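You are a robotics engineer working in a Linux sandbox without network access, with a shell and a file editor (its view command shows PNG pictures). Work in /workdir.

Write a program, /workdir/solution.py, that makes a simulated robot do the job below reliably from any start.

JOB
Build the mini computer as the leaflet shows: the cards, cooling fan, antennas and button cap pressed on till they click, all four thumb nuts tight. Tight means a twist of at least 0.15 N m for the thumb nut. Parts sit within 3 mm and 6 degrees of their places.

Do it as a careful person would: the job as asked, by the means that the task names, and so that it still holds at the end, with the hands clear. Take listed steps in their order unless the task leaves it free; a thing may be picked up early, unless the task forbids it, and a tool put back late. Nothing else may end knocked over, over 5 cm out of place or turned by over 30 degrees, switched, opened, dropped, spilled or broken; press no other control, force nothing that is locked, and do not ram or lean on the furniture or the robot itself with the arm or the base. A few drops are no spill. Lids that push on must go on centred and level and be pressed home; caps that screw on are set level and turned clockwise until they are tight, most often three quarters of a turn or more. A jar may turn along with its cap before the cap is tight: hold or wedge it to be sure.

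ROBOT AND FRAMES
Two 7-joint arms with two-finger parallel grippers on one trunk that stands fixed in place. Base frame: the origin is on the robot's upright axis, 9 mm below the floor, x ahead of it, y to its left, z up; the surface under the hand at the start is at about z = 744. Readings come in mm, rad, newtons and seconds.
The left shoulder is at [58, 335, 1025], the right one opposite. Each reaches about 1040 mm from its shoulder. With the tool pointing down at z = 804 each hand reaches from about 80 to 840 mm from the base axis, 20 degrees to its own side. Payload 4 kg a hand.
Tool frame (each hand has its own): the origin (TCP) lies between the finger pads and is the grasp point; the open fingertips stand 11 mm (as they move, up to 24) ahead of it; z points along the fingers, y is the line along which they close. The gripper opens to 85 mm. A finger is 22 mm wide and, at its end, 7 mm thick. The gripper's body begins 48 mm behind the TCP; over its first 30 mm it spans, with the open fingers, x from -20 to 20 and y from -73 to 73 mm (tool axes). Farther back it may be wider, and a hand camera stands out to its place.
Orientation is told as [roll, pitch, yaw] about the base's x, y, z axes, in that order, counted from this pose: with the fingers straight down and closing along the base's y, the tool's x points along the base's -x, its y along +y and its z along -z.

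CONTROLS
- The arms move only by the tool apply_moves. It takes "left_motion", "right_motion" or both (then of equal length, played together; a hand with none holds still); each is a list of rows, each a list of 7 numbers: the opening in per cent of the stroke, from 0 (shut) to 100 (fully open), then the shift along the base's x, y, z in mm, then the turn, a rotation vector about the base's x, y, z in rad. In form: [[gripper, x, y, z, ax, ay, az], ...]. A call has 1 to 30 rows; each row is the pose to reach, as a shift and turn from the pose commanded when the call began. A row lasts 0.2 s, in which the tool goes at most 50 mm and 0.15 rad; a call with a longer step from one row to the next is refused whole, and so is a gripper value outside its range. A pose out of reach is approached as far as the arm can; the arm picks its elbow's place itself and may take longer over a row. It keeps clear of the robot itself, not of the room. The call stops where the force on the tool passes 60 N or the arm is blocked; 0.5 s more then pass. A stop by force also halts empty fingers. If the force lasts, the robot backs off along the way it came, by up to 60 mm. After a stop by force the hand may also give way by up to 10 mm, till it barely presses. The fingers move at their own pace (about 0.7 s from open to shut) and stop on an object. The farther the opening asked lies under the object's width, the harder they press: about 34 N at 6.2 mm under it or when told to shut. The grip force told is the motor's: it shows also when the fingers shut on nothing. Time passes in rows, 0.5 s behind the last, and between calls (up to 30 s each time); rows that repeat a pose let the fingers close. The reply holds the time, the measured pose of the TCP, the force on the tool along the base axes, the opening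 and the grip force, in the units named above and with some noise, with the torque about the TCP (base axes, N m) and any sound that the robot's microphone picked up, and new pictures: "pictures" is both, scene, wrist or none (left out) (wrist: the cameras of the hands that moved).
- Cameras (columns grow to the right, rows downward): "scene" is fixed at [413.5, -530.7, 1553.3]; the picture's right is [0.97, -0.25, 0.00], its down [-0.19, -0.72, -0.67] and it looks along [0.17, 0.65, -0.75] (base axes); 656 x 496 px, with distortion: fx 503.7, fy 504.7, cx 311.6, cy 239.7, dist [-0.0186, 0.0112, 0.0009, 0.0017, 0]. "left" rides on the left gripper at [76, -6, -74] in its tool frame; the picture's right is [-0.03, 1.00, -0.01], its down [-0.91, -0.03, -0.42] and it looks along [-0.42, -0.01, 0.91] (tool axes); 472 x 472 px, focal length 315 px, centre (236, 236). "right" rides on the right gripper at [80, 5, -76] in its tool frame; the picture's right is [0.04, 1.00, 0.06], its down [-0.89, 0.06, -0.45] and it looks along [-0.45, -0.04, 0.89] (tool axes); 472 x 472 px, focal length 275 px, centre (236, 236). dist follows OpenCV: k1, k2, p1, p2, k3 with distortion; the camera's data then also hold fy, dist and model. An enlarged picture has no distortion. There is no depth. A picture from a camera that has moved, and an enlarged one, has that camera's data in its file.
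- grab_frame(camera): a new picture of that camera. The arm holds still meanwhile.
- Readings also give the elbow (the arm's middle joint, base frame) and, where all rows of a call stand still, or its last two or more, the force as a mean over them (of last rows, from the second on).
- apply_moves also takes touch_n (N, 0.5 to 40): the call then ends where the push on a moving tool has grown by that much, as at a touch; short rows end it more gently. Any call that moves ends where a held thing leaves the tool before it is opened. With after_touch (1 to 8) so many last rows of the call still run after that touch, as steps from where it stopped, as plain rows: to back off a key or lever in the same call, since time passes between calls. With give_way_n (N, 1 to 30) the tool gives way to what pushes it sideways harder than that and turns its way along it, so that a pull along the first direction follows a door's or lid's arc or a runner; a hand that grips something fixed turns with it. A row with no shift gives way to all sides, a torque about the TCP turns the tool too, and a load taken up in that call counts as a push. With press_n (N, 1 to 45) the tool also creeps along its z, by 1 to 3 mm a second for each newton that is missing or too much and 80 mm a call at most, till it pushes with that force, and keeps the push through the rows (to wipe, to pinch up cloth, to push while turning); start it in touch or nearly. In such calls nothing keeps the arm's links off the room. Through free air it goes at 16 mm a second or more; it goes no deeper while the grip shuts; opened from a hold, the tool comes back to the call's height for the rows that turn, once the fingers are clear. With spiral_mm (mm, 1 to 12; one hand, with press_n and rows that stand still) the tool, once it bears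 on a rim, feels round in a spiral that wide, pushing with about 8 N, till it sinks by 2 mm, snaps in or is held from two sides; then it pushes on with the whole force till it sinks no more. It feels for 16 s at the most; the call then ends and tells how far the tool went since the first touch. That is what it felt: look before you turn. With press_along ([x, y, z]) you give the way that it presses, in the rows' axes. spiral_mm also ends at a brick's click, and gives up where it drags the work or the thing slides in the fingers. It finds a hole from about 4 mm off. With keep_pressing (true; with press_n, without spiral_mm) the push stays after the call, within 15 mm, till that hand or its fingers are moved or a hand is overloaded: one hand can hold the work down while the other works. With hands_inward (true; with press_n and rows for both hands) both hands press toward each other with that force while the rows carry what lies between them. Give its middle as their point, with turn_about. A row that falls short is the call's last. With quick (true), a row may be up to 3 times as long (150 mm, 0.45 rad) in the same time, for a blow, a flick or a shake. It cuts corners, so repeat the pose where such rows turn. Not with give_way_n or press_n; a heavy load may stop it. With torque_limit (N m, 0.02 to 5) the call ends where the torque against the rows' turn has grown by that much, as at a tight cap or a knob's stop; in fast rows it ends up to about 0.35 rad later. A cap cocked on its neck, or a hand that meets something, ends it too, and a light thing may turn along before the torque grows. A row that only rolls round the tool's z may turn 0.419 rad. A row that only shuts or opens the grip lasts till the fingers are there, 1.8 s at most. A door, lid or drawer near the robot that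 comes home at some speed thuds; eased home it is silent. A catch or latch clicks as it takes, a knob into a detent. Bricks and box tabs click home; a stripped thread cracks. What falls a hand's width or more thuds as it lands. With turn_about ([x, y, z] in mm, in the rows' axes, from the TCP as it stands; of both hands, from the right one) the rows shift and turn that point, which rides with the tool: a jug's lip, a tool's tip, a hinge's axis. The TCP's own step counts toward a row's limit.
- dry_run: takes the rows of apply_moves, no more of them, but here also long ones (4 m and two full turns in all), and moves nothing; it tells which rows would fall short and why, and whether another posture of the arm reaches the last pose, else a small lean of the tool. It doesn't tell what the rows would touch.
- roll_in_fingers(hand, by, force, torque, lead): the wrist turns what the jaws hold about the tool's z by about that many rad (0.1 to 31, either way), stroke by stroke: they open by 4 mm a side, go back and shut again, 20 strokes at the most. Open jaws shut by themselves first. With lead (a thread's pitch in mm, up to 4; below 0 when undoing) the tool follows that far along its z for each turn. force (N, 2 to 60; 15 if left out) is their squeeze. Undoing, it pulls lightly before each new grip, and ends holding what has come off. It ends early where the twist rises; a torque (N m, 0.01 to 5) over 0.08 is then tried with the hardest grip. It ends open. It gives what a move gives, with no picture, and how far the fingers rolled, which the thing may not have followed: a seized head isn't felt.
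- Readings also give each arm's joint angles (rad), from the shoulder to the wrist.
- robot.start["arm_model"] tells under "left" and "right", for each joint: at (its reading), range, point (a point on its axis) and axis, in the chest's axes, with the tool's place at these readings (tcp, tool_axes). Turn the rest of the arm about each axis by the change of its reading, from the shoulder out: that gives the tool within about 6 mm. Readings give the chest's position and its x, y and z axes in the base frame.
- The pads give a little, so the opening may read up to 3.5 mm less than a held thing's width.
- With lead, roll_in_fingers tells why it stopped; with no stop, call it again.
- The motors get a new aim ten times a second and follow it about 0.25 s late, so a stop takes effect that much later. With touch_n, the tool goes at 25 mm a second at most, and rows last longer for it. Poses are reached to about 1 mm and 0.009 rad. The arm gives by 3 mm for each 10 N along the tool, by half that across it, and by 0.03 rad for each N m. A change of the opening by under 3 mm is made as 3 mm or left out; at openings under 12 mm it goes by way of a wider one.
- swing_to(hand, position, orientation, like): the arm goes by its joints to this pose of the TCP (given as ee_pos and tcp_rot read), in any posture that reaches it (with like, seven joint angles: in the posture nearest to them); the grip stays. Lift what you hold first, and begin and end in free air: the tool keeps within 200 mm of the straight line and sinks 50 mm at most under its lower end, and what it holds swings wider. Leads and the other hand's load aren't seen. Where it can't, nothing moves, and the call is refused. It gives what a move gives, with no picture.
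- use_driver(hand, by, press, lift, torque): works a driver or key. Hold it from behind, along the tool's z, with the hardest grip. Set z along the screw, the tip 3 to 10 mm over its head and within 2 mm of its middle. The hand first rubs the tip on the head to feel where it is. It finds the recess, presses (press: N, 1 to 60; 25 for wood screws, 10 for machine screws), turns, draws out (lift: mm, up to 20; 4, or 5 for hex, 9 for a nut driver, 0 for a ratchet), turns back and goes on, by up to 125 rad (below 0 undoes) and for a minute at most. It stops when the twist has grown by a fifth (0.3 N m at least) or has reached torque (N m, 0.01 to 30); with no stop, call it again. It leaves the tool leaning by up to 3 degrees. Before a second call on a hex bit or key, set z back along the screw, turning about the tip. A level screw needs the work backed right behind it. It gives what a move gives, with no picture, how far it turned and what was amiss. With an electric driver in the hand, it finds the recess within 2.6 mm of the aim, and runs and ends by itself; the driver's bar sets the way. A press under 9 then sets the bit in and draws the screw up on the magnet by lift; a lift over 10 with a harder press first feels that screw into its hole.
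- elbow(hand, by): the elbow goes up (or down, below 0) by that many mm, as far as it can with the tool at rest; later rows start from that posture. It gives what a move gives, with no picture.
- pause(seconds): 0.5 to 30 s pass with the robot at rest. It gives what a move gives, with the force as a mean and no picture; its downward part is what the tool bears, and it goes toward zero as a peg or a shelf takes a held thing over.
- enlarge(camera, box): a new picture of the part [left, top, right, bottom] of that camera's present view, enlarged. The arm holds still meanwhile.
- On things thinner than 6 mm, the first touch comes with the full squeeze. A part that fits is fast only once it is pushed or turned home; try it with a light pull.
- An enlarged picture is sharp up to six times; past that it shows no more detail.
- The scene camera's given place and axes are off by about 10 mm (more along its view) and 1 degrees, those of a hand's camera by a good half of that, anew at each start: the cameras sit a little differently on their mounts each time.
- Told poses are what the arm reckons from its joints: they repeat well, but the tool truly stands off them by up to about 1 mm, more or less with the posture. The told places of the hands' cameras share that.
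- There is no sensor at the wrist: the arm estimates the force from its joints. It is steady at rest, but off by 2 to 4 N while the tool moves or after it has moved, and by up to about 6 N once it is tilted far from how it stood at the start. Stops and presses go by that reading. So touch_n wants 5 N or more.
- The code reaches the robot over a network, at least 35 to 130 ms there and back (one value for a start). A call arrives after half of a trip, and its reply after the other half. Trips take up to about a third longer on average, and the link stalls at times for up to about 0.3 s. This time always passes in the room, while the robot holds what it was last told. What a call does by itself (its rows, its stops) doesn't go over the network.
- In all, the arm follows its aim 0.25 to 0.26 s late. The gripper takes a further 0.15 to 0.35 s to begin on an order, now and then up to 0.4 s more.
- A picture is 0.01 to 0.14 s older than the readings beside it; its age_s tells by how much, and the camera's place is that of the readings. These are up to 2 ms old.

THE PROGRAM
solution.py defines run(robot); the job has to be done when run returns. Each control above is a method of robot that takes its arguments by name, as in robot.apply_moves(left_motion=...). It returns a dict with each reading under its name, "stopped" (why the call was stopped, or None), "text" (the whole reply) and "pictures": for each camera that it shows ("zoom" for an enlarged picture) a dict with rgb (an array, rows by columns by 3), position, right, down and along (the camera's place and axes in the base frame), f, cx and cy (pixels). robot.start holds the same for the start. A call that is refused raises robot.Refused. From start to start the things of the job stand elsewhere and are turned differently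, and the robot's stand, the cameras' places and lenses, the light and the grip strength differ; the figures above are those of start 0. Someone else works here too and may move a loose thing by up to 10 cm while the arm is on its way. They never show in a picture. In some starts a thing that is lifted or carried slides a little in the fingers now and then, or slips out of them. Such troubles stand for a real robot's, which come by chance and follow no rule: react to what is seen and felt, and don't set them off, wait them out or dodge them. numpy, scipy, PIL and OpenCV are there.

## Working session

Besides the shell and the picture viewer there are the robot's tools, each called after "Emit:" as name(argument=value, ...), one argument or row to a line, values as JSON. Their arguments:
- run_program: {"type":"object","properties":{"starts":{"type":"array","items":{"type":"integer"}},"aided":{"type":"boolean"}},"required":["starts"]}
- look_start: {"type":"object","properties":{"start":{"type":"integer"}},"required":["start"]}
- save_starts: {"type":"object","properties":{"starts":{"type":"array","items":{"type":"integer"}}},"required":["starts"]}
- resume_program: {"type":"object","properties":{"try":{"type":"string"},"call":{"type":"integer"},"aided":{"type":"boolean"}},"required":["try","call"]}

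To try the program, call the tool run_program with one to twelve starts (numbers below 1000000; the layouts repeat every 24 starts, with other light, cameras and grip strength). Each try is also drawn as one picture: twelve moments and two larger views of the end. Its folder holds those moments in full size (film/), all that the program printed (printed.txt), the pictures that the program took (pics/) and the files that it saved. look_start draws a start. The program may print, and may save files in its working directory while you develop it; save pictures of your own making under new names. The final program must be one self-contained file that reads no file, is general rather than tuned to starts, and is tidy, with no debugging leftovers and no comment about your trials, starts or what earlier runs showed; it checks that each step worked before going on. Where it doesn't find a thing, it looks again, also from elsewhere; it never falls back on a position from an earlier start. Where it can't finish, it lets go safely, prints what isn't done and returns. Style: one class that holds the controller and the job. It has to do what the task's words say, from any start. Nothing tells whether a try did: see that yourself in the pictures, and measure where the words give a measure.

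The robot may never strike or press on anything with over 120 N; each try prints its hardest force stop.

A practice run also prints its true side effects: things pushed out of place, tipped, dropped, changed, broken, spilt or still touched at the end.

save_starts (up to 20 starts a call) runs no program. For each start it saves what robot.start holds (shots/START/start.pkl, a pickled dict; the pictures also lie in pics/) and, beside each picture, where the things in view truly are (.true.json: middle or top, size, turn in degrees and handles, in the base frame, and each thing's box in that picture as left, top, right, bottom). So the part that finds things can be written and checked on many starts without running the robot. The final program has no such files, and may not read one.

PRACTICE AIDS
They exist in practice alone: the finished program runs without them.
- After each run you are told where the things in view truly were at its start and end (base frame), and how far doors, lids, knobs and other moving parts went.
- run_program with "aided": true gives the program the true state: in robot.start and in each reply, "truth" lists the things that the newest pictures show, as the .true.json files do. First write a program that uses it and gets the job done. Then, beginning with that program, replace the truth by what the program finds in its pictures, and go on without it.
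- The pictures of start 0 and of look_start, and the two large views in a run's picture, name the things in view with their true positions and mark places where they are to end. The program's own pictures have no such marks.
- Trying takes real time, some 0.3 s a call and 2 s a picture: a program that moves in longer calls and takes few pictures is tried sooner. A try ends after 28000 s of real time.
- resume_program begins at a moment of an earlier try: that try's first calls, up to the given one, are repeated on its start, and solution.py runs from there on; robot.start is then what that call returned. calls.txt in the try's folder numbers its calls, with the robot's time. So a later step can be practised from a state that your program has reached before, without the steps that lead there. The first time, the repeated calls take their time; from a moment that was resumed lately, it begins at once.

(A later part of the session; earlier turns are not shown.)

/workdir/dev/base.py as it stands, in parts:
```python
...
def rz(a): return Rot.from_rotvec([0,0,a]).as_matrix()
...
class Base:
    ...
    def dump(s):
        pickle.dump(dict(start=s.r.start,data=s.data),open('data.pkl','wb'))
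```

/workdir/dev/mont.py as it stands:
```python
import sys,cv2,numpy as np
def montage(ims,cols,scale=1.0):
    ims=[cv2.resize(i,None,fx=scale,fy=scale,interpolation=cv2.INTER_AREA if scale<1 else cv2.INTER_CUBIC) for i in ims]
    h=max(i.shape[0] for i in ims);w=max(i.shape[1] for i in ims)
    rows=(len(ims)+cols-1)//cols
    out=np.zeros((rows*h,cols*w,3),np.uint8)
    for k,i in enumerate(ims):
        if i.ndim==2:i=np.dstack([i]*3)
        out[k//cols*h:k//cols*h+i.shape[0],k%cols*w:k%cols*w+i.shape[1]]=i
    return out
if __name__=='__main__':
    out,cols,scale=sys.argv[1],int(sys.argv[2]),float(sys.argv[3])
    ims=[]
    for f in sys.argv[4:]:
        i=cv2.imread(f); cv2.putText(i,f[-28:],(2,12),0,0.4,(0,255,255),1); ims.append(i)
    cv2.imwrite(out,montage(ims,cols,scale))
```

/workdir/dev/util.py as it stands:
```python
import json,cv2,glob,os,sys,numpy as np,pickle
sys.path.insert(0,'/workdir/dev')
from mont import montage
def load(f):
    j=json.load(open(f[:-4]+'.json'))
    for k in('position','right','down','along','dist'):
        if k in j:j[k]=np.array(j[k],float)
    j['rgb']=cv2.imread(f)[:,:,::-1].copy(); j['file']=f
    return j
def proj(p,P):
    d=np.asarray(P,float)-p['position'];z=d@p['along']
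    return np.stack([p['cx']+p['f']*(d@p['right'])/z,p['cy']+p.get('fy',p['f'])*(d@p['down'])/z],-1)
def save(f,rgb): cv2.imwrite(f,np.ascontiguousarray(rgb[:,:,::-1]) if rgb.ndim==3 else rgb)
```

Emit:
run_program(
  starts=[0],
  aided=true,
)

```text
start 0: the program ran to its end; ended at 316 s after 271 calls; force stops 0; side effects: none; picture: runs/007_start0/film.png
truly, at the start (base frame, mm): base plate middle [429.0, 185.0, 784.0], turned -151.0 degrees; main board middle [664.0, 364.0, 754.0], turned -76.0 degrees; processor middle [683.0, -127.0, 762.0], turned 105.0 degrees; top plate middle [440.0, 385.0, 753.0], turned 13.0 degrees; spacer middle [668.0, -169.0, 775.0], turned -129.0 degrees; spacer middle [535.0, 23.0, 767.0], turned 59.0 degrees; spacer middle [643.0, 151.0, 767.0], turned 85.0 degrees; spacer middle [438.0, 33.0, 767.0], turned -153.0 degrees; memory stick middle [735.0, 52.0, 767.0], turned -82.0 degrees; memory stick middle [740.0, 16.0, 767.0], turned -82.0 degrees; storage card middle [745.0, -21.0, 767.0], turned -82.0 degrees; network card middle [665.0, 6.0, 767.0], turned 98.0 degrees; thumb nut middle [547.0, -122.0, 750.0], turned 27.0 degrees; thumb nut middle [462.0, -3.0, 750.0], turned 106.0 degrees; thumb nut middle [910.0, -95.0, 750.0], turned -175.0 degrees; antenna middle [778.0, -166.0, 792.0], turned -122.0 degrees
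truly, at the end (base frame, mm): base plate middle [429.0, 185.0, 784.0], turned -151.0 degrees; main board middle [664.0, 364.0, 754.0], turned -76.0 degrees; processor middle [683.0, -127.0, 762.0], turned 105.0 degrees; heat sink middle [591.0, 548.0, 757.0], turned -105.0 degrees; top plate middle [440.0, 385.0, 753.0], turned 13.0 degrees; spacer middle [668.0, -169.0, 775.0], turned -129.0 degrees; spacer middle [535.0, 23.0, 767.0], turned 59.0 degrees; spacer middle [643.0, 151.0, 767.0], turned 85.0 degrees; spacer middle [438.0, 33.0, 767.0], turned -153.0 degrees; memory stick middle [735.0, 52.0, 767.0], turned -82.0 degrees; memory stick middle [740.0, 16.0, 767.0], turned -82.0 degrees; storage card middle [745.0, -21.0, 767.0], turned -82.0 degrees; network card middle [665.0, 6.0, 767.0], turned 98.0 degrees; cooling fan middle [567.0, 640.0, 750.0], turned -114.0 degrees; thumb nut middle [547.0, -122.0, 750.0], turned 27.0 degrees; thumb nut middle [462.0, -3.0, 750.0], turned 106.0 degrees
-1.2  0.3] [-0.006  0.001  0.003] [ 1.16  0.84  1.05  1.45 -0.63  0.89  2.88] [ 194.  -43. 1302.]
right grip180 [ 468. -197. 1048.] 90 [-0.1 -0.  -0.2] [-0.3 -0.3  0.8] [-0.002  0.002  0.005] [ 0.16  0.56  0.73  1.82 -1.17  1.81 -0.63] [ 286. -300. 1378.]
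right grip90 [ 468. -197. 1048.] 90 [ 0.7 -0.5 -0.7] [ 0.7 -0.5 -0.5] [-0.002  0.001 -0.004] [ 0.16  0.56  0.74  1.83 -1.17  1.8  -0.63] [ 286. -300. 1378.]
STOP stopped in row 12 (left hand): the force on the tool changed by as much as was asked; the commanded pose now lies on the row's line, as far along as the tool got
0 ['t: 285.1', 'left_ee_pos: [569.7, 230.2, 767.8]', 'left_tcp_rot: [0.003, -0.005, 2.267]', 'left_force: [1.8, -0.2, 2.6]', 'left_torque: [0.11, 0.33, -0.14]', 'left_grip_width: 0.0', 'left_finger_force: 24.5']
[569.8, 230.2, 767.8] [1.9, -0.2, 2.7]
STOP stopped in row 11 (left hand): the force on the tool changed by as much as was asked; the commanded pose now lies on the row's line, as far along as the tool got
25 ['t: 291.6', 'left_ee_pos: [569.8, 230.1, 767.8]', 'left_tcp_rot: [-0.002, 0.002, 2.267]', 'left_force: [1.4, -0.2, 3.6]', 'left_torque: [0.06, 0.22, 0.03]', 'left_grip_width: 25.0', 'left_finger_force: 0.1']
[569.8, 230.2, 767.8] [1.1, -0.2, 3.2]
STOP stopped in row 14 (left hand): the force on the tool changed by as much as was asked; the commanded pose now lies on the row's line, as far along as the tool got
50 ['t: 298.6', 'left_ee_pos: [569.6, 229.7, 764.7]', 'left_tcp_rot: [-0.002, 0.002, 2.269]', 'left_force: [0.9, 1.8, 1.6]', 'left_torque: [-0.21, 0.23, -0.04]', 'left_grip_width: 49.9', 'left_finger_force: 0.5']
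[569.7, 229.6, 764.8] [0.8, 1.6, 1.2]
STOP stopped in row 16 (left hand): the force on the tool changed by as much as was asked; the commanded pose now lies on the row's line, as far along as the tool got
70 ['t: 305.9', 'left_ee_pos: [570.3, 230.4, 760.1]', 'left_tcp_rot: [0.002, -0.005, 2.269]', 'left_force: [0.6, 1.0, 1.8]', 'left_torque: [-0.11, 0.11, -0.04]', 'left_grip_width: 70.1', 'left_finger_force: 0.1']
[570.4, 230.4, 760.1] [0.5, 1.0, 2.1]
STOP stopped in row 18 (left hand): the force on the tool changed by as much as was asked; the commanded pose now lies on the row's line, as far along as the tool got
85 ['t: 313.8', 'left_ee_pos: [569.9, 230.0, 754.8]', 'left_tcp_rot: [0.0, 0.002, 2.267]', 'left_force: [1.6, -1.1, 3.8]', 'left_torque: [0.26, 0.35, 0.03]', 'left_grip_width: 84.8', 'left_finger_force: 0.3']
[569.9, 230.0, 754.8] [1.3, -1.1, 3.6]
```

```bash
cd /workdir; head -52 runs/007_start0/printed.txt | awk 'NR%2==1' | tr -s ' '; ls -la runs/007_start0/*.pkl; df -h /workdir | tail -1; python3 - <<'E'
import sys; sys.path.insert(0,'dev')
from util import *
D=pickle.load(open('runs/007_start0/data.pkl','rb'))['data']
ims=[]
for d in D:
    if d['tag'].startswith('grip'):
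        im=(255*(d['rgb']/255)**.6).astype(np.uint8); p=np.array(d['state']['left_ee_pos'])
        for x in range(-120,121,20):
            for z in range(-20,260,20):
                u=proj(d,p+[x,0,z]); cv2.circle(im,tuple(int(a) for a in u),1 if (x or z) and z%100 else 2,(255,0,0) if x else (255,255,0),-1)
        ims.append(im)
save('view/a.png',montage([ims[i] for i in (0,1,2,3,4,6)],3))
E
```

```text
left board [604. 358. 863.] 180 [-0.2 -0.5 0.3] [-0.4 -0.1 0.6] [ 0.003 -0.005 0.003] [-0.28 0.56 -0.3 1.92 0.53 0.27 -0.43] [ 271. 396. 1383.]
left board [757. 357. 890.] 180 [-47. 0.6 -10.2] [-46.9 0.6 -10.1] [ 0.002 -0.18 0.005] [-0.04 1.34 -0.15 0.05 0.15 1.97 0.03] [ 468. 353. 1124.]
left board [676. 359. 868.] 310 [ 0.6 -0.3 -0.2] [ 0.4 -0.2 0.1] [-0. -0.003 0.002] [ 0.12 0.89 0.39 1.08 -0.32 1.22 -2.03] [ 387. 296. 1287.]
left board [719. 273. 903.] 270 [0.4 0. 0.1] [ 0.3 -0.4 -0. ] [-0.002 0. -0.002] [ 0.39 1.1 0.45 0.6 0.04 1.56 -1.74] [ 410. 192. 1213.]
left board [654. 363. 861.] 50 [-0.8 -0.4 -0.6] [-0.7 -0.6 0.4] [-0.002 0.001 -0.002] [-0.34 0.92 -0.61 1.17 0.51 1.2 2. ] [ 372. 446. 1282.]
left board [658. 408. 860.] 90 [-0.3 0.9 -0.4] [-0.4 0.8 -0.4] [-0.002 -0.002 0.002] [-0.54 1. -0.63 1.05 0.23 1.24 1.64] [ 359. 516. 1255.]
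left sink [566. 578. 877.] 120 [-0.6 0.7 0.3] [-0.1 0.2 0. ] [ 0.003 -0.001 -0.004] [-1. 0.89 -0.62 1.3 0.04 1.08 1.61] [ 229. 607. 1293.]
left sink [598. 611. 866.] 270 [-0. -0.4 0.3] [-0.1 -0.4 0.2] [-0.005 0.006 -0.001] [-0.61 1.06 0.11 0.76 -0.4 1.59 -0.85] [ 359. 545. 1228.]
left top [401. 329. 900.] 60 [ 0.6 -0.3 0.3] [ 0.5 -0.4 0.3] [-0.001 0.006 0.001] [-0.05 0.3 -0.49 2.2 0.78 0.8 1.08] [ 180. 342. 1428.]
left top [445. 379. 915.] 180 [-0. 1.5 0.8] [-0. 1.4 0.7] [0. 0. 0.] [-0.25 0.35 -0.16 1.89 0.07 0.9 0.06] [ 199. 371. 1420.]
left top [446. 453. 900.] 270 [-0. 0. -0.4] [ 0.2 0. -0.2] [-0. -0.004 -0.006] [-0.45 0.54 0.17 1.74 -0.45 1.16 -0.72] [ 252. 429. 1386.]
left base [423. 126. 945.] 90 [ 0.7 0.3 -0.1] [0.8 0.5 0.2] [-0. -0. -0.002] [ 0.42 0.52 -0.4 1.6 0.42 1.31 0.62] [ 251. 251. 1391.]
left base [437. 179. 955.] 180 [0. 0.2 0.3] [-0.1 0.3 0.3] [ 0.002 0.002 -0.002] [ 0.34 0.33 -0.06 1.77 0.02 1.05 -0.4 ] [ 190. 290. 1423.]
left base [421. 160. 953.] 240 [ 0.2 -0.1 0.4] [ 0.3 -0.1 0.1] [-0.004 -0.005 -0.007] [ 0.79 0.32 0.26 1.82 0.14 1.01 -1.66] [ 157. 240. 1424.]
left base [457. 126. 942.] 290 [-0.4 0.1 -1.2] [-0.3 0.1 -1.2] [-0.002 -0.001 0.002] [ 0.91 0.71 0.5 1.34 -0.02 1.49 -2.38] [ 235. 116. 1342.]
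right base [394. 232. 941.] 120 [ 1.7 -9.5 -0.6] [ 1.8 -9.7 -0.9] [ 0.068 0.002 -0.044] [ 1.18 1.24 0.15 0.1 0.19 2. -2.15] [ 219. 36. 1159.]
right base [507. 179. 932.] 180 [-29.9 -0.2 8. ] [-29.8 -0.1 8.5] [-0.003 -0.189 0.002] [ 0.81 1.25 -0.23 0.04 0.06 1.99 -0.87] [ 340. -45. 1157.]
right base [414. 247. 939.] 290 [ 1.9 -14.5 2.8] [ 1.9 -14.6 2.6] [ 0.099 -0.038 -0.141] [ 1.08 1.25 -0.35 0.05 0.54 1.96 0.73] [ 252. 20. 1158.]
right spacer [525. -17. 862.] 80 [-0.1 0.1 0.2] [ 0. -0.1 0.6] [0.005 0.002 0.003] [ 0.61 0.67 0.26 1.6 -0.59 0.8 -1.77] [ 277. -184. 1355.]
right spacer [501. 20. 865.] 180 [ 0.7 -0.2 1.4] [ 0.6 -0.1 0.5] [-0.005 -0. -0.001] [ 1.05 0.63 0.31 1.74 0.28 0.51 -1.05] [ 189. -115. 1363.]
right tray [ 656. -132. 931.] 60 [-0.6 0.1 -1.5] [-0.1 0. -0.5] [0.001 0.002 0.005] [ 0.39 0.72 0.35 1.26 -0.54 1.06 -2. ] [ 319. -229. 1341.]
right tray [682. -13. 937.] 100 [ 6.2 -42.8 5.5] [ 6.8 -44.1 4.1] [0.238 0.037 0.001] [ 0.5 1.24 0.45 0.04 -0.24 1.91 -1.82] [ 412. -143. 1158.]
right tray [714. -80. 946.] 300 [-5.8 3.3 -0.9] [-5.8 3. -1.2] [-0.034 0.013 -0.394] [ 0.42 1.17 1.02 0.31 -1.11 1.81 1.51] [ 419. -179. 1185.]
right grip180 [ 468. -197. 1048.] 90 [-0.1 -0. -0.2] [-0.3 -0.3 0.8] [-0.002 0.002 0.005] [ 0.16 0.56 0.73 1.82 -1.17 1.81 -0.63] [ 286. -300. 1378.]
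STOP stopped in row 12 (left hand): the force on the tool changed by as much as was asked; the commanded pose now lies on the row's line, as far along as the tool got
[569.8, 230.2, 767.8] [1.9, -0.2, 2.7]
-rw-r--r-- 1 agent agent 88013228 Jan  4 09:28 runs/007_start0/data.pkl
/dev/vda        252G  1.7G   80G   3% /
```

View /workdir/view/a.png

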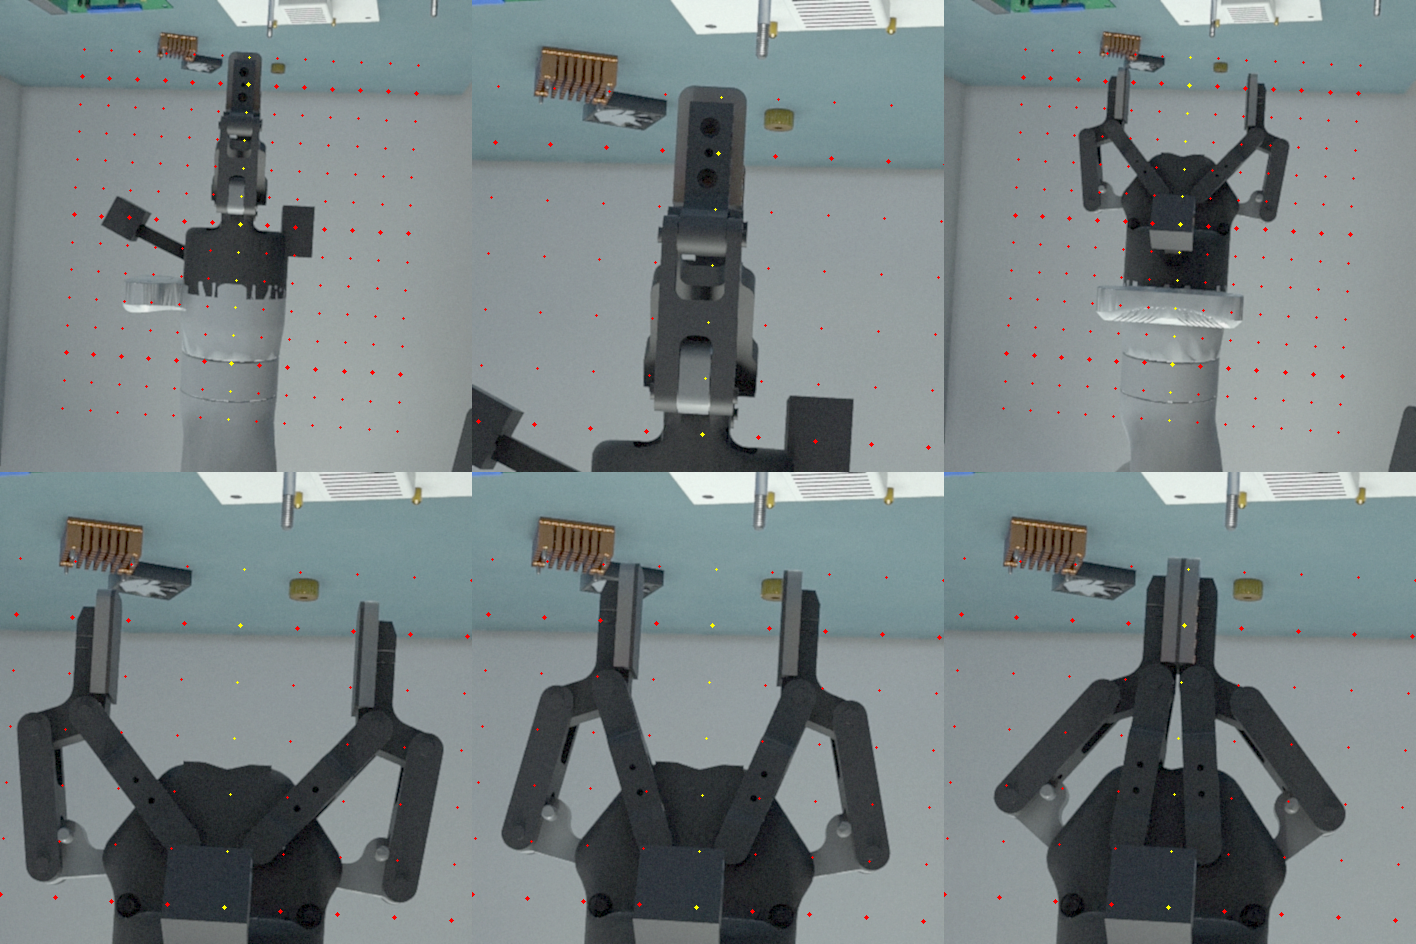

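```bash
cd /workdir; cat > dev/ba0.py <<'E'
import sys; sys.path.insert(0,'dev')
from util import *
from base import *
from scipy.optimize import least_squares
X=pickle.load(open('runs/007_start0/data.pkl','rb'));D=X['data']
B=[d for d in D if d['tag']=='board']
Rb=rz(np.radians(-76)); tb=np.array([664,364,746.])
S=5
gx,gy=np.meshgrid((np.arange(950)-475)/S,-(np.arange(800)-400)/S)
P=np.stack([gx,gy,0*gx],-1)@Rb.T+tb
sift=cv2.SIFT_create(contrastThreshold=.02)
F=[]
for d in B:
    uv=proj(d,P).astype(np.float32)
    o=cv2.remap(d['rgb'],uv[...,0],uv[...,1],cv2.INTER_CUBIC)
    k,de=sift.detectAndCompute(cv2.cvtColor(o,cv2.COLOR_RGB2GRAY),None)
    for kk in k: kk.angle=0
    k=list({kk.pt:kk for kk in k if kk.size<12}.values()); k,de=sift.compute(cv2.cvtColor(o,cv2.COLOR_RGB2GRAY),k)
    pts=np.array([kk.pt for kk in k]); F.append((pts,de))
obs=[]
def topix(d,pts): return proj(d,np.c_[(pts[:,0]-475)/S,-(pts[:,1]-400)/S,0*pts[:,0]]@Rb.T+tb)
for i in range(len(B)):
  for j in range(i):
    if np.linalg.norm(B[i]['position']-B[j]['position'])<5: continue
    m=[a for a,b in cv2.BFMatcher().knnMatch(F[i][1],F[j][1],2) if a.distance<.8*b.distance]
    a=F[i][0][[x.queryIdx for x in m]];b=F[j][0][[x.trainIdx for x in m]]
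    if len(a)<12: continue
    ok=np.linalg.norm(a-b,axis=1)<100;a=a[ok];b=b[ok]
    if len(a)<12: continue
    H,ok=cv2.findHomography(a,b,cv2.RANSAC,1.0); ok=ok[:,0]>0
    if ok.sum()>=12: obs.append((i,j,topix(B[i],a[ok][:20]),topix(B[j],b[ok][:20])))
print(len(obs))
def cam(d,x):
    R=np.stack([d['right'],d['down'],d['along']],1)
    return d['position']+R@x[:3],R@Rot.from_rotvec(x[3:6]).as_matrix()
pid=[];ps=[]
for d in B:
    if not ps or np.linalg.norm(ps[-1]-d['position'])>5: ps.append(d['position'])
    pid.append(len(ps)-1)
def res(x,off=0,per=False):
    C=[cam(d,x) for d in B]; r=[]
    def hit(i,u):
        d=B[i];c,R=C[i]
        if per: c=c+x[8+3*pid[i]:11+3*pid[i]]
        v=np.c_[(u+off-[d['cx'],d['cy']])/d['f']/(1+x[7]),np.ones(len(u))]@R.T
        return (c+v*((x[6]-c[2])/v[:,2])[:,None])[:,:2]
    for i,j,a,b in obs: r.append((hit(i,a)-hit(j,b)).ravel())
    return np.concatenate(r+[x[8:]*.5])
for off,per in((0,False),(.5,False),(0,True),(.5,True)):
    x=np.zeros(8+3*len(ps)*per);x[6]=746
    o=least_squares(res,x,args=(off,per),loss='soft_l1',f_scale=.1,x_scale='jac')
    print(off,o.x[:8].round(4),np.median(abs(o.fun)),np.percentile(abs(o.fun),90),o.cost)
print(o.x[8:].reshape(-1,3).T.round(2))
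x=o.x
import copy
out=[]
for d in D:
    if d['hand']=='left':
        c,R=cam(d,x); d['told']=(d['position'],np.stack([d['right'],d['down'],d['along']],1)); d['position']=c; d['right'],d['down'],d['along']=R.T
pickle.dump(X,open('dev/cal0.pkl','wb'))
E
time python3 dev/ba0.py
```

```text
277
0 [ -2.818  -4.705  -1.841   0.004   0.001  -0.008 746.101   0.006] 0.18524949084880404 0.4638925306256283 520.1648209759599
0.5 [ -3.18   -4.979  -1.631   0.003   0.002  -0.009 746.051   0.005] 0.16095793565807526 0.4018118550566214 498.22840388800444
0 [  6.004   0.83  191.877   0.421  -0.05   -0.072 696.904 934.4  ] 0.008729038873639183 0.038216668412565026 12.23141974967303
0.5 [   6.752    5.365  181.709    0.418   -0.069    0.015  696.908 1173.635] 0.008152399000323385 0.03878630183371572 12.214915093771133
[[-13.69  15.83  -0.26  29.7  -12.84   0.06 -48.23  16.68   3.17  -1.11   0.11]
 [ -0.42   0.15   0.45 -20.58  11.21   0.04  -0.09 -31.45   0.49   0.13  -0.39]
 [ -0.14   0.01   0.05  -0.01  -0.    -0.01  -0.03   0.     0.     0.05   0.07]]
real	2m50.440s
user	3m37.668s
sys	0m1.098s
```

```bash
cd /workdir; rm dev/cal0.pkl; cat > dev/ortho0.py <<'E'
import sys; sys.path.insert(0,'dev')
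from util import *
from base import *
X=pickle.load(open('runs/007_start0/data.pkl','rb'));D=X['data']
x=np.array([-3.18,-4.98,-.6,.003,.002,-.009])
for d in D:
    if d['hand']=='left':
        R=np.stack([d['right'],d['down'],d['along']],1); d['position']=d['position']+R@x[:3]; d['right'],d['down'],d['along']=(R@Rot.from_rotvec(x[3:]).as_matrix()).T
def ortho(d,o,ex,ey,hw,hh,S,grid=10,gam=.7):
    gx,gy=np.meshgrid((np.arange(int(2*hw*S))-hw*S)/S,-(np.arange(int(2*hh*S))-hh*S)/S)
    P=np.array(o)+gx[...,None]*ex+gy[...,None]*ey
    uv=proj(d,P).astype(np.float32)-.5
    im=(255*(cv2.remap(d['rgb'],uv[...,0],uv[...,1],cv2.INTER_CUBIC)/255)**gam).astype(np.uint8)
    for a in range(-200,201,grid):
        for b in range(-200,201,grid):
            cv2.circle(im,(int((hw+a)*S),int((hh-b)*S)),1 if a%50 or b%50 else 2,(255,0,255),-1)
    return im
if __name__=='__main__':
    T=lambda t:[d for d in D if d['tag']==t]
    R=rz(np.radians(-76)); a=ortho(T('board')[0],[664,364,753],R[:,0],R[:,1],90,75,5)
    top=[d for d in T('board') if d['along'][2]<-.97 and d['f']<900][0]
    a=ortho(top,[664,364,753],R[:,0],R[:,1],90,75,5)
    R=rz(np.radians(13)); b=ortho(T('top')[3],[440,385,747],R[:,0],R[:,1],90,75,5)
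    save('view/a.png',montage([a,b],2))
E
python3 dev/ortho0.py
```

```text
(no output)
```

View /workdir/view/a.png

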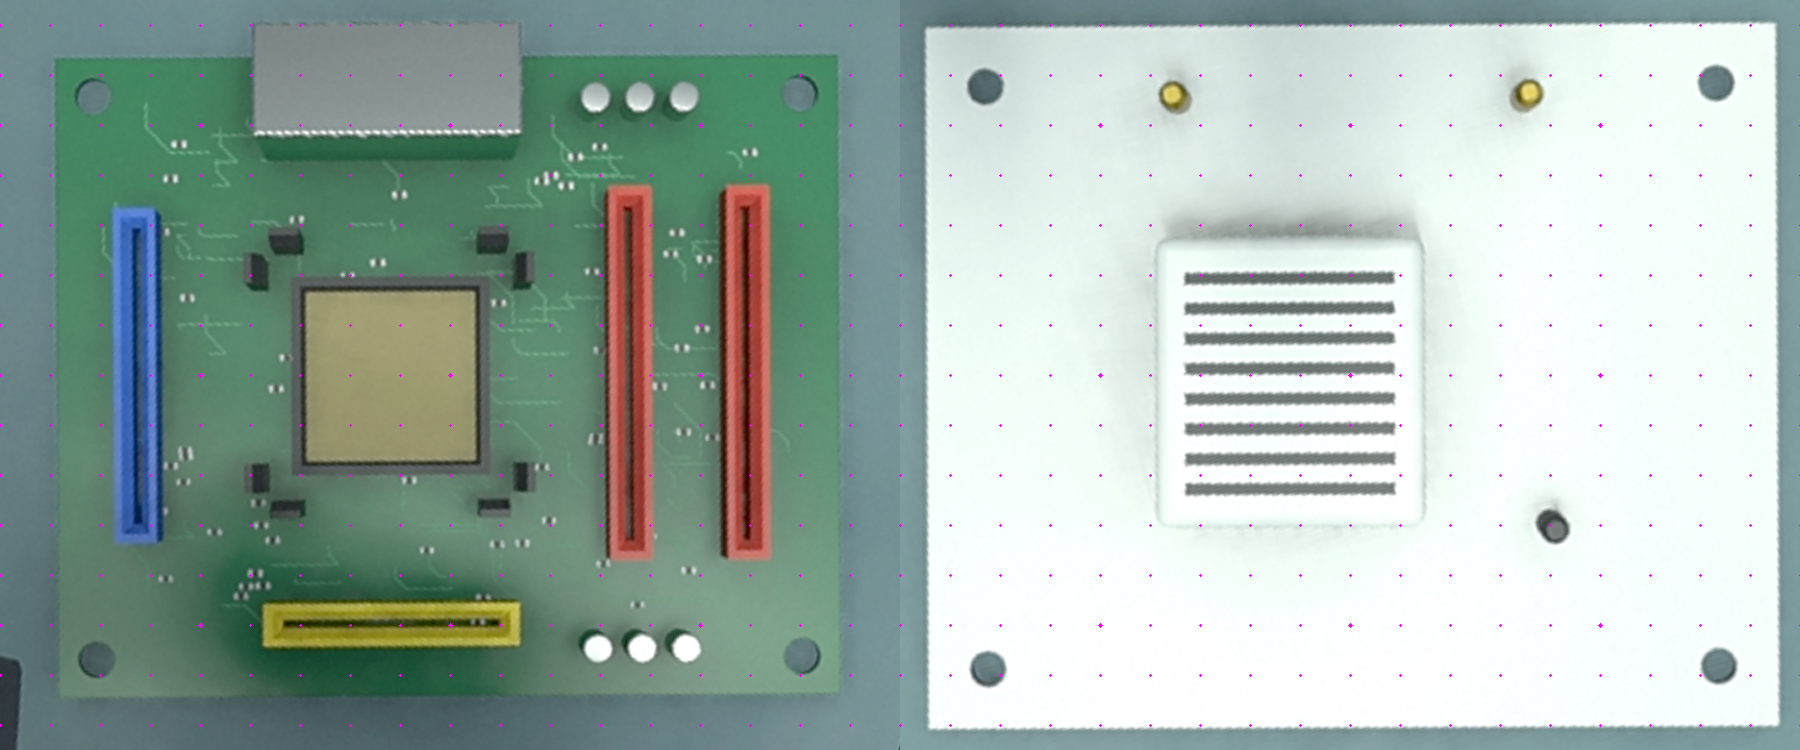

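View /workdir/view/a.png

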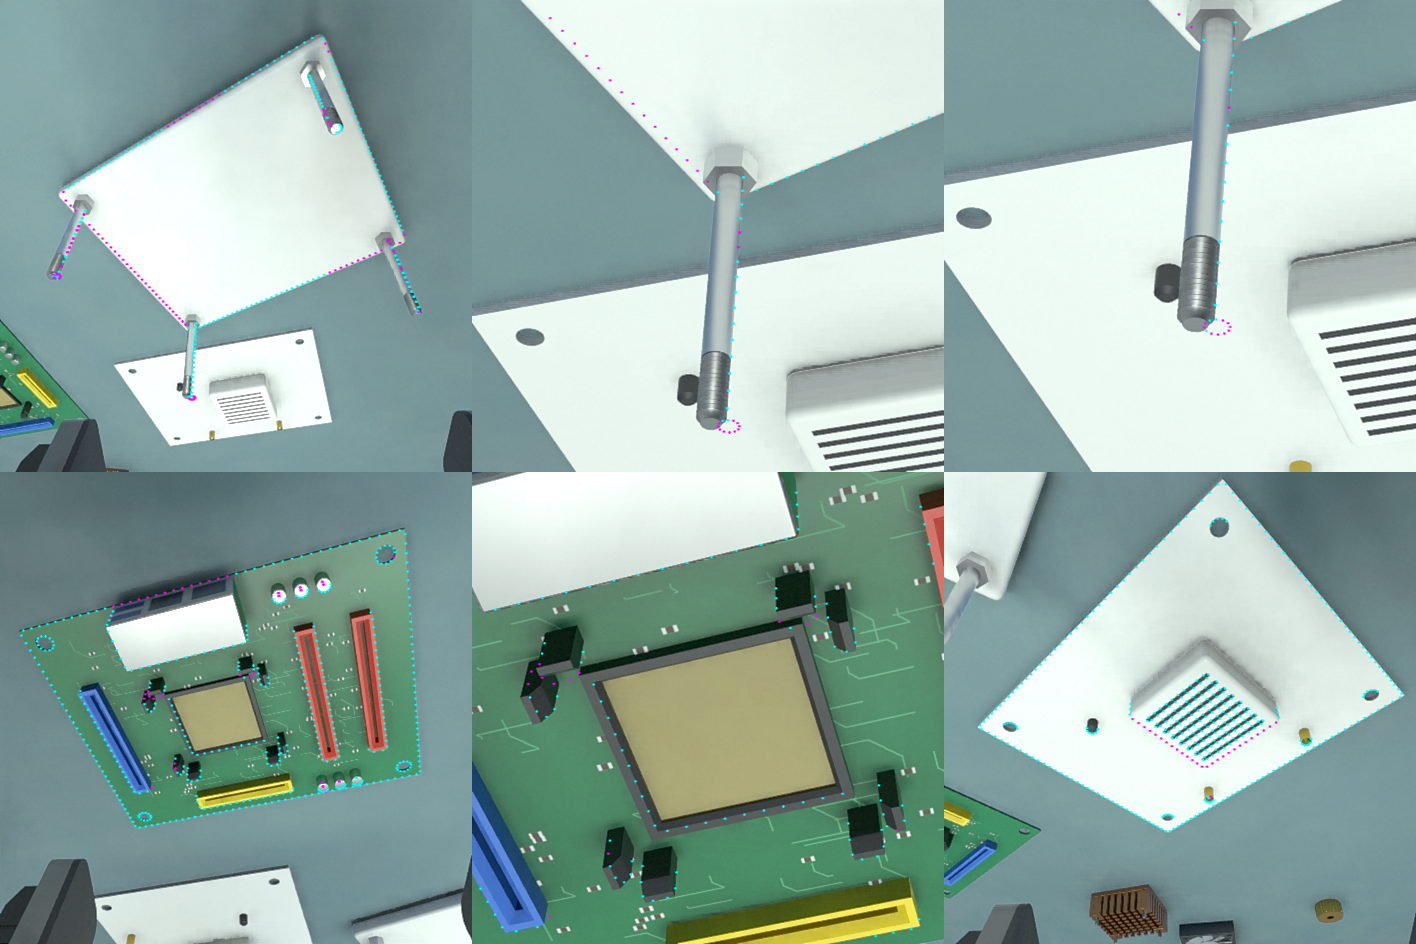

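```bash
cd /workdir; python3 - <<'E'
import re
s=open('src/b_shapes.py').read()
s=s.replace("""sort, piece.fillet, list(PAINTS)""","""sort, piece.half[0] if sort == 2 else piece.fillet,
                  list(PAINTS)""")
s=s.replace("""            standing = piece.centre[2] - piece.half[2] > low[2]
""","""            no_foot = piece.paint in ("white", "steel") or piece.centre[2] - piece.half[2] > 3.5
""").replace("if standing else","if no_foot else")
s=s.replace("0 if piece.form == \"hole\" else -1)","-1)").replace('if p.form != "hole" and p.half[2] > 0]','if p.half[2] > 0]')
a=s.index('    "base plate"');b=s.index('    "processor"')
s=s[:a]+'''    "base plate": [block("white", 0, 0, 170, 140, 0, 10, 2)]
    + [piece for x, y in POSTS for piece in (
        rod(None, x, y, 11, 10, 15), rod("steel", x, y, 6, 15, 78, form="shaft"), rod("steel", x, y, 3.5, 80, 80))],
    "main board": [block(None, 0, 0, 162, 132, 0, 2), block("green", 0, 0, 162, 132, 2, 2),
                   block("red", 36, 0, 8.4, 74.4, 2, 9), block("red", 60, 0, 8.4, 74.4, 2, 9),
                   block("blue", -62, 0, 8.4, 66.4, 2, 9), block("yellow", SOCKET, -50, 50.4, 8.4, 2, 9),
                   block("dark", SOCKET, 0, 39.5, 39.5, 2, 7), block("steel", SOCKET, 55, 50, 20, 2, 20)]
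    + [rod("green", x, y, 7, 2, 2, form="hole") for x, y in POSTS]
    + [block(None, 38.5, y, 23, 5.5, 2, 10) for y in (-55, 55)]
    + [block("dark", SOCKET + 26.7 * i, 20.5 * j, 3, 6, 2, 14) for i, j in SIGNS]
    + [block("dark", SOCKET + 20.5 * i, 26.7 * j, 6, 3, 2, 14) for i, j in SIGNS],
    "top plate": [block(None, 0, 0, 170, 140, 0, 3), block("white", 0, 0, 170, 140, 3, 3),
                  block("steel", SOCKET, 0, 50, 54, 3, 19, 2.5), rod("dark", *STEM, 6, 3, 11, 1)]
    + [rod("white", x, y, 7, 3, 3, form="hole") for x, y in POSTS]
    + [rod("yellow", x, y, 6, 3, 13, 1) for x, y in STUDS]
    + [block("dark", SOCKET, 5.6 * (k - 3.5), 39, 2.2, 19, 19) for k in range(8)],
'''+s[b:]
open('src/b_shapes.py','w').write(s)
s=open('dev/dims.py').read()
s=s[:s.index("if __name__")]+'''if __name__=='__main__':
    handeye(['base','board','top'],['right'],0,(8,6,4))
    handeye(['base','board','top'],['left','right'],0,(3,1.5))
    import io,contextlib
    for it in range(4):
      with contextlib.redirect_stdout(io.StringIO() if it<3 else sys.stdout):
        for k in('base','board','top'): parts[k].scale=S
        for k in('base','board','top'): dims(k,zfree=0)
        handeye(['base','board','top'],['left','right'],.3,(1.5,1))
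    print(np.c_[[np.mean([v.hand=='left' for v in V if v.pid==i]) for i in range(len(ps))],off[:,:3]][abs(off).sum(1)>0].T.round(1))
'''
s=s.replace("fr+=[2*(i>0),2*(i>0),2,2,0,2,","fr+=[2*(m.half[0]<80 and i>0),2*(m.half[0]<80 and i>0),2,2,0,2*(m.half[0]<80 or m.half[2]>0),")
open('dev/dims.py','w').write(s)
E
cd dev; time python3 dims.py | grep -v "size 39.* 2.2" 
```

```text
{'left': array([-3.18 , -4.98 , -1.   ,  0.003,  0.002, -0.009]), 'right': array([ 0.116, -1.878, -0.856,  0.   ,  0.004, -0.   ])} f 1.0000000002548255 1.0000000000164613 0.8496833685146095 0.18861193738045146 [('base', array([429.304, 185.341, 744.823]), np.float64(1.0024)), ('board', array([664.465, 364.137, 743.048]), np.float64(1.0082)), ('top', array([440.017, 384.997, 743.761]), np.float64(1.0038))]
{'left': array([-3.624, -4.768, -1.223,  0.004,  0.004, -0.008]), 'right': array([ 0.075, -2.018, -1.077, -0.   ,  0.004, -0.   ])} f 1.000000000438051 1.0000000000283535 0.8566983386119909 0.17834219505013432 [('base', array([429.315, 185.327, 744.73 ]), np.float64(1.0034)), ('board', array([664.469, 364.142, 743.069]), np.float64(1.0089)), ('top', array([440.016, 384.995, 743.73 ]), np.float64(1.0046))]
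== base [429.449 185.337 744.571] [   0.       0.    -151.416] 0.94
  white  box   xy -0.00 -0.00 size 169.55 139.98 z 11.91 fil 3.63 q 1.00
  steel  shaft xy 73.34 58.36 size 5.58 5.58 z 78.00 fil 0.00 q 0.93
  steel  rod   xy 73.27 58.28 size 3.84 3.84 z 79.05 fil 0.00 q 0.93
  steel  shaft xy -73.00 58.26 size 5.65 5.65 z 78.00 fil 0.00 q 0.90
  steel  rod   xy -72.75 58.19 size 3.89 3.89 z 79.53 fil 0.00 q 0.93
  steel  shaft xy -72.89 -58.20 size 5.80 5.80 z 78.00 fil 0.00 q 0.91
  steel  rod   xy -72.80 -58.20 size 3.99 3.99 z 79.56 fil 0.00 q 0.96
  steel  shaft xy 73.30 -58.29 size 5.44 5.44 z 78.00 fil 0.00 q 0.85
  steel  rod   xy 73.16 -58.20 size 3.82 3.82 z 79.20 fil 0.00 q 0.86
== board [664.544 364.321 743.548] [  0.      0.    -75.706] 0.96
  green  box   xy -0.00 0.00 size 162.04 132.51 z 2.00 fil 0.00 q 0.98
  red    box   xy 36.61 -0.07 size 8.23 74.96 z 8.54 fil 0.00 q 0.99
  red    box   xy 60.34 -0.09 size 8.20 74.95 z 8.54 fil 0.00 q 0.99
  blue   box   xy -63.13 -0.06 size 8.06 67.05 z 8.67 fil 0.00 q 1.00
  yellow box   xy -11.84 -50.49 size 51.17 8.21 z 8.48 fil 0.00 q 0.97
  dark   box   xy -11.79 -0.08 size 40.50 40.49 z 5.37 fil 0.00 q 0.95
  steel  box   xy -11.68 55.27 size 50.86 21.13 z 19.98 fil 0.00 q 0.97
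  green  hole  xy 73.16 58.14 size 7.38 7.38 z 2.33 fil 0.00 q 0.97
  green  hole  xy -73.00 58.15 size 7.29 7.29 z 2.38 fil 0.00 q 0.97
  green  hole  xy -72.94 -58.30 size 7.37 7.37 z 2.20 fil 0.00 q 0.95
  green  hole  xy 73.08 -58.38 size 7.44 7.44 z 2.06 fil 0.00 q 0.98
  dark   box   xy 15.20 20.63 size 3.39 5.94 z 12.22 fil 0.00 q 0.92
  dark   box   xy -38.44 20.70 size 2.81 6.12 z 11.18 fil 0.00 q 0.90
  dark   box   xy -38.58 -20.83 size 3.03 6.01 z 10.07 fil 0.00 q 0.89
  dark   box   xy 15.18 -20.86 size 3.34 5.97 z 12.26 fil 0.00 q 0.95
  dark   box   xy 8.97 26.85 size 5.83 3.40 z 13.21 fil 0.00 q 0.90
  dark   box   xy -32.51 26.83 size 5.78 3.43 z 13.26 fil 0.00 q 0.90
  dark   box   xy -32.52 -27.07 size 5.84 3.32 z 13.08 fil 0.00 q 0.95
  dark   box   xy 8.95 -27.08 size 5.86 3.31 z 13.25 fil 0.00 q 0.93
== top [439.921 384.882 743.747] [ 0.    -0.    13.256] 0.97
  white  box   xy -0.00 -0.00 size 169.98 140.35 z 3.00 fil 0.00 q 1.00
  steel  box   xy -11.90 0.03 size 49.45 53.40 z 17.45 fil 0.01 q 0.64
  dark   rod   xy 39.46 -29.63 size 5.62 5.62 z 8.97 fil 0.28 q 1.00
  white  hole  xy 73.02 58.26 size 7.16 7.16 z 3.16 fil 0.00 q 1.00
  white  hole  xy -73.10 58.27 size 7.08 7.08 z 2.93 fil 0.00 q 1.00
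  white  hole  xy -73.02 -58.15 size 6.86 6.86 z 2.57 fil 0.00 q nan
  white  hole  xy 73.00 -58.27 size 7.16 7.16 z 3.08 fil 0.00 q 1.00
  yellow rod   xy -34.60 55.33 size 5.45 5.45 z 10.86 fil 0.12 q 1.00
  yellow rod   xy 34.52 55.32 size 5.47 5.47 z 11.00 fil 0.22 q 1.00
{'left': array([-3.516, -5.058, -1.824,  0.002,  0.004, -0.009]), 'right': array([ 0.513, -3.117, -1.873, -0.004,  0.003, -0.001])} f 1.000000000510291 1.0000000000541969 0.9572979227505648 0.05600123923536117 [('base', array([429.45 , 185.338, 744.589]), np.float64(1.0057)), ('board', array([664.544, 364.32 , 743.619]), np.float64(1.0054)), ('top', array([439.922, 384.881, 743.762]), np.float64(1.0057))]
[[ 1.   1.   1.   1.   1.   1.   1.   1.   1.   1.   1.   1.   1.   1.   1.   1.   1.   1.   1.   1.   1.   1.   1.   1.   0.   0.   0.   0.   0.   0.   0. ]
 [ 0.2 -0.1 -0.2  0.1  0.1 -0.   0.1 -0.1  0.   0.1 -0.2  0.1 -0.3 -0.   0.2  0.   0.   0.1 -0.2 -0.  -0.1 -0.   0.1  0.2 -0.   0.1 -0.1 -0.2  0.1 -0.1  0. ]
 [-0.   0.2  0.1  0.1 -0.  -0.  -0.2 -0.  -0.1 -0.  -0.  -0.   0.  -0.   0.2 -0.  -0.1  0.1 -0.1  0.   0.2  0.2  0.1  0.1 -0.3 -0.  -0.1  0.1 -0.2 -0.1 -0. ]
 [ 0.1  0.2 -0.   0.1 -0.1  0.1 -0.1  0.   0.  -0.2 -0.  -0.5 -0.1  0.1  0.4  0.1 -0.1 -0.3  0.2  0.   0.2 -0.  -0.   0.  -0.3 -0.1  0.   0.1  0.  -0.   0.2]]/workdir/dev/dims.py:56: RuntimeWarning: Mean of empty slice.
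  if m.paint: print('  %-6s %-5s xy %.2f %.2f size %.2f %.2f z %.2f fil %.2f q %.2f'%(m.paint,m.form,*m.centre[:2],*(2*m.half[:2]),m.centre[2]+m.half[2],m.fillet,e.found[ed[:,16]==i].mean()))
numpy/_core/_methods.py:144: RuntimeWarning: invalid value encountered in scalar divide
  ret = ret.dtype.type(ret / rcount)

real	0m25.685s
user	0m24.031s
sys	0m0.895s
```

```bash
cd /workdir; python3 - <<'E'
s=open('src/b_shapes.py').read()
s=s.replace("(73 * i, 58 * j)","(74 * i, 59 * j)").replace("[(-35, 55), (35, 55)]","[(-35, 56), (35, 56)]")
a=s.index('    "base plate"');b=s.index('    "processor"')
s=s[:a]+'''    "base plate": [block("white", 0, 0, 172, 142, 0, 12.5, 3.5)]
    + [piece for x, y in POSTS for piece in (
        rod(None, x, y, 11, 12, 17), rod("steel", x, y, 5.7, 17, 79, form="shaft"), rod("steel", x, y, 3.9, 81.2, 81.2))],
    "main board": [block(None, 0, 0, 164, 134, 0, 1.8), block("green", 0, 0, 164, 134, 1.8, 1.8),
                   block("red", 37, 0, 8.3, 76, 1.8, 8.4), block("red", 61, 0, 8.3, 76, 1.8, 8.4),
                   block("blue", -64, 0, 8.3, 68, 1.8, 8.4), block("yellow", SOCKET, -51, 52, 8.3, 1.8, 8.4),
                   block("dark", SOCKET, 0, 41, 41, 1.8, 5.3), block("steel", SOCKET, 56, 51.5, 21.5, 1.8, 20)]
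    + [rod("green", x, y, 7.4, 1.8, 1.8, form="hole") for x, y in POSTS]
    + [block(None, 39, y, 23.5, 5.5, 1.8, 10) for y in (-56, 56)]
    + [block("dark", SOCKET + 27.2 * i, 21 * j, 3.4, 6, 1.8, 13.2) for i, j in SIGNS]
    + [block("dark", SOCKET + 21 * i, 27.2 * j, 6, 3.4, 1.8, 13.2) for i, j in SIGNS],
    "top plate": [block(None, 0, 0, 172, 142, 0, 3), block("white", 0, 0, 172, 142, 3, 3),
                  block(None, SOCKET, 0, 50, 54, 3, 19), rod("dark", *STEM, 5.7, 3, 9.1)]
    + [rod("white", x, y, 7.2, 3, 3, form="hole") for x, y in POSTS]
    + [rod("yellow", x, y, 5.6, 3, 11) for x, y in STUDS]
    + [block("dark", SOCKET, 5.7 * (k - 3.5), 39.9, 2.26, 19.1, 19.1) for k in range(8)],
'''+s[b:]
open('src/b_shapes.py','w').write(s)
s=open('dev/dims.py').read().replace('S=1.006','S=.9924').replace(',744,',',743.75,').replace(',752,',',751.7,').replace(',760,',',759.7,')
s=s.replace("np.array([-3.18,-4.98,-1.,.003,.002,-.009]),'right':np.zeros(6)","np.array([-3.5,-5.06,-1.8,.002,.004,-.009]),'right':np.array([.5,-3.1,-1.9,-.004,.003,-.001])")
s=s[:s.index("if __name__")]+'''if __name__=='__main__':
    import io,contextlib
    handeye(['base','board','top'],['left','right'],.3,(1.5,1))
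    parts['tray']=search(VS('tray')[:3],parts['tray'],30,3,.1)[1]
    small=[k for k in parts if k not in('base','board','top')]
    for k in small[:-1]:
        sc,parts[k]=search(VS(k),parts[k],25 if k=='cap' else 2,.7); print(k,round(sc,2),end=' ')
    for it in range(3):
      with contextlib.redirect_stdout(io.StringIO() if it<2 else sys.stdout):
        for k in small+['base']: parts[k].scale=S; dims(k,reaches=(10,6,3,1) if k=='tray' else (2,1.5,1,.8),tilt=.05*(k[:3] in('car','ant')))
      with contextlib.redirect_stdout(io.StringIO()): handeye(list(parts),['left','right'],.3,(1.5,1))
    print(cal)
    save('/workdir/view/a.png',montage([draw(VS(k)[i],[parts[j] for j in parts if j[:3]==k[:3]],gam=.55) for k,i in(('sink',0),('fan',0),('spacer',0),('cpu',0),('ant',0),('ant',3),('cards1',0),('tray',1))],4))
'''
open('dev/dims.py','w').write(s)
E
cd dev; time python3 dims.py 2>/dev/null
```

```text
{'left': array([-3.57 , -5.002, -2.529,  0.002,  0.004, -0.009]), 'right': array([ 0.446, -3.159, -2.592, -0.005,  0.003, -0.001])} f 1.0000000000399427 1.000000000014064 0.9598770606314613 0.06328745663065756 [('base', array([429.345, 185.266, 743.692]), np.float64(0.9954)), ('board', array([664.5  , 364.22 , 743.996]), np.float64(0.9958)), ('top', array([439.892, 384.871, 743.819]), np.float64(0.9964))]
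sink 0.58 fan 0.61 spacer 0.73 nut 0.76 cpu 0.6 ant 0.75 cards1 0.76 cards2 0.56 cards3 0.72 cap 0.6 == sink [591.641 547.814 744.118] [   0.      -0.    -104.791] 0.81
  yellow box   xy 0.00 0.00 size 50.12 50.07 z 20.11 fil 0.00 q 0.81
  cloth  rod   xy 20.15 20.13 size 3.16 3.16 z 26.37 fil 2.16 q 0.76
  cloth  rod   xy -20.09 20.11 size 3.22 3.22 z 26.25 fil 1.83 q 0.79
  cloth  rod   xy -20.12 -20.16 size 3.19 3.19 z 26.49 fil 2.25 q 0.79
  cloth  rod   xy 20.08 -20.16 size 3.16 3.16 z 24.72 fil 0.01 q 0.79
== fan [567.265 640.585 744.011] [  -0.      -0.    -113.738] 0.91
  dark   box   xy -0.00 0.00 size 49.83 49.91 z 12.31 fil 0.00 q 0.88
  dark   rod   xy 20.16 20.03 size 4.68 4.68 z 12.19 fil 0.00 q 1.00
  dark   rod   xy -20.01 20.01 size 4.66 4.66 z 12.24 fil 0.00 q 1.00
  dark   rod   xy -19.97 -20.15 size 4.65 4.65 z 12.23 fil 0.00 q 1.00
  dark   rod   xy 20.18 -20.15 size 4.73 4.73 z 12.08 fil 0.00 q 1.00
== spacer [535.085  22.979 743.763] [ 0.    -0.     0.541] 1.0
  dark   rod   xy 0.00 0.00 size 14.02 14.02 z 46.29 fil 0.00 q 1.00
  dark   rod   xy -0.05 -0.01 size 6.99 6.99 z 46.31 fil 0.00 q 1.00
== nut [461.66   -2.889 743.701] [-0.     0.     0.025] 0.99
  yellow rod   xy -0.00 0.00 size 22.26 22.26 z 11.82 fil 0.00 q 0.99
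  dark   rod   xy 0.01 -0.00 size 6.60 6.60 z 12.00 fil 0.00 q 1.00
== cpu [ 683.889 -126.319  759.622] [ -0.    -0.   104.92] 0.76
  green  box   xy -0.00 -0.00 size 33.95 34.02 z 1.90 fil 0.00 q 0.54
  white  box   xy 0.02 0.14 size 30.24 30.04 z 4.93 fil 0.00 q 1.00
== ant [ 778.472 -165.757  751.693] [ 0.115 -0.005 -0.096] 0.99
  dark   rod   xy 0.00 0.00 size 12.20 12.20 z 26.98 fil 0.45 q 0.97
  dark   shaft xy -0.01 -0.00 size 9.06 9.06 z 50.00 fil 0.00 q 1.00
  dark   shaft xy -0.04 0.01 size 8.33 8.33 z 68.00 fil 0.00 q 1.00
  dark   rod   xy -0.07 0.03 size 7.70 7.70 z 80.71 fil 2.25 q 1.00
== cards1 [735.222  53.269 751.657] [  0.538   0.767 -81.92 ] 1.0
  red    box   xy 0.00 -0.00 size 4.70 64.10 z 31.21 fil 0.09 q 1.00
== cards2 [745.429 -19.515 751.573] [  1.303   1.412 -82.087] 0.98
  blue   box   xy -0.00 -0.00 size 4.68 55.59 z 31.50 fil 0.01 q 0.98
== cards3 [664.089   6.243 751.534] [-0.123  2.888  8.128] 0.95
  yellow box   xy -0.00 -0.00 size 5.02 40.36 z 31.77 fil 0.83 q 0.95
== cap [ 742.68  -215.542  743.609] [ 0. -0.  0.] 0.96
  green  rod   xy -0.00 -0.00 size 17.81 17.81 z 11.55 fil 0.19 q 0.96
== tray [716.363 -54.815 743.729] [ 0.    -0.    97.966] 0.7
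  dark   box   xy 0.00 0.00 size 261.65 139.53 z 8.30 fil 2.94 q 0.70
== base [429.455 185.322 743.744] [   0.       0.    -151.381] 0.94
  white  box   xy -0.00 -0.00 size 172.43 142.34 z 12.49 fil 3.10 q 0.99
  steel  shaft xy 74.60 59.37 size 5.66 5.66 z 79.00 fil 0.00 q 0.93
  steel  rod   xy 74.57 59.31 size 3.90 3.90 z 81.10 fil 0.00 q 0.95
  steel  shaft xy -74.29 59.28 size 5.77 5.77 z 79.00 fil 0.00 q 0.90
  steel  rod   xy -74.04 59.22 size 3.95 3.95 z 81.57 fil 0.00 q 0.94
  steel  shaft xy -74.20 -59.24 size 5.91 5.91 z 79.00 fil 0.00 q 0.90
  steel  rod   xy -74.10 -59.25 size 4.06 4.06 z 81.59 fil 0.00 q 0.96
  steel  shaft xy 74.56 -59.31 size 5.54 5.54 z 79.00 fil 0.00 q 0.83
  steel  rod   xy 74.45 -59.24 size 3.90 3.90 z 81.24 fil 0.00 q 0.86
{'left': array([-3.54 , -5.019, -2.786,  0.002,  0.004, -0.009]), 'right': array([ 0.469, -3.065, -2.91 , -0.004,  0.003, -0.001])}
real	0m18.301s
user	0m16.694s
sys	0m1.108s
```

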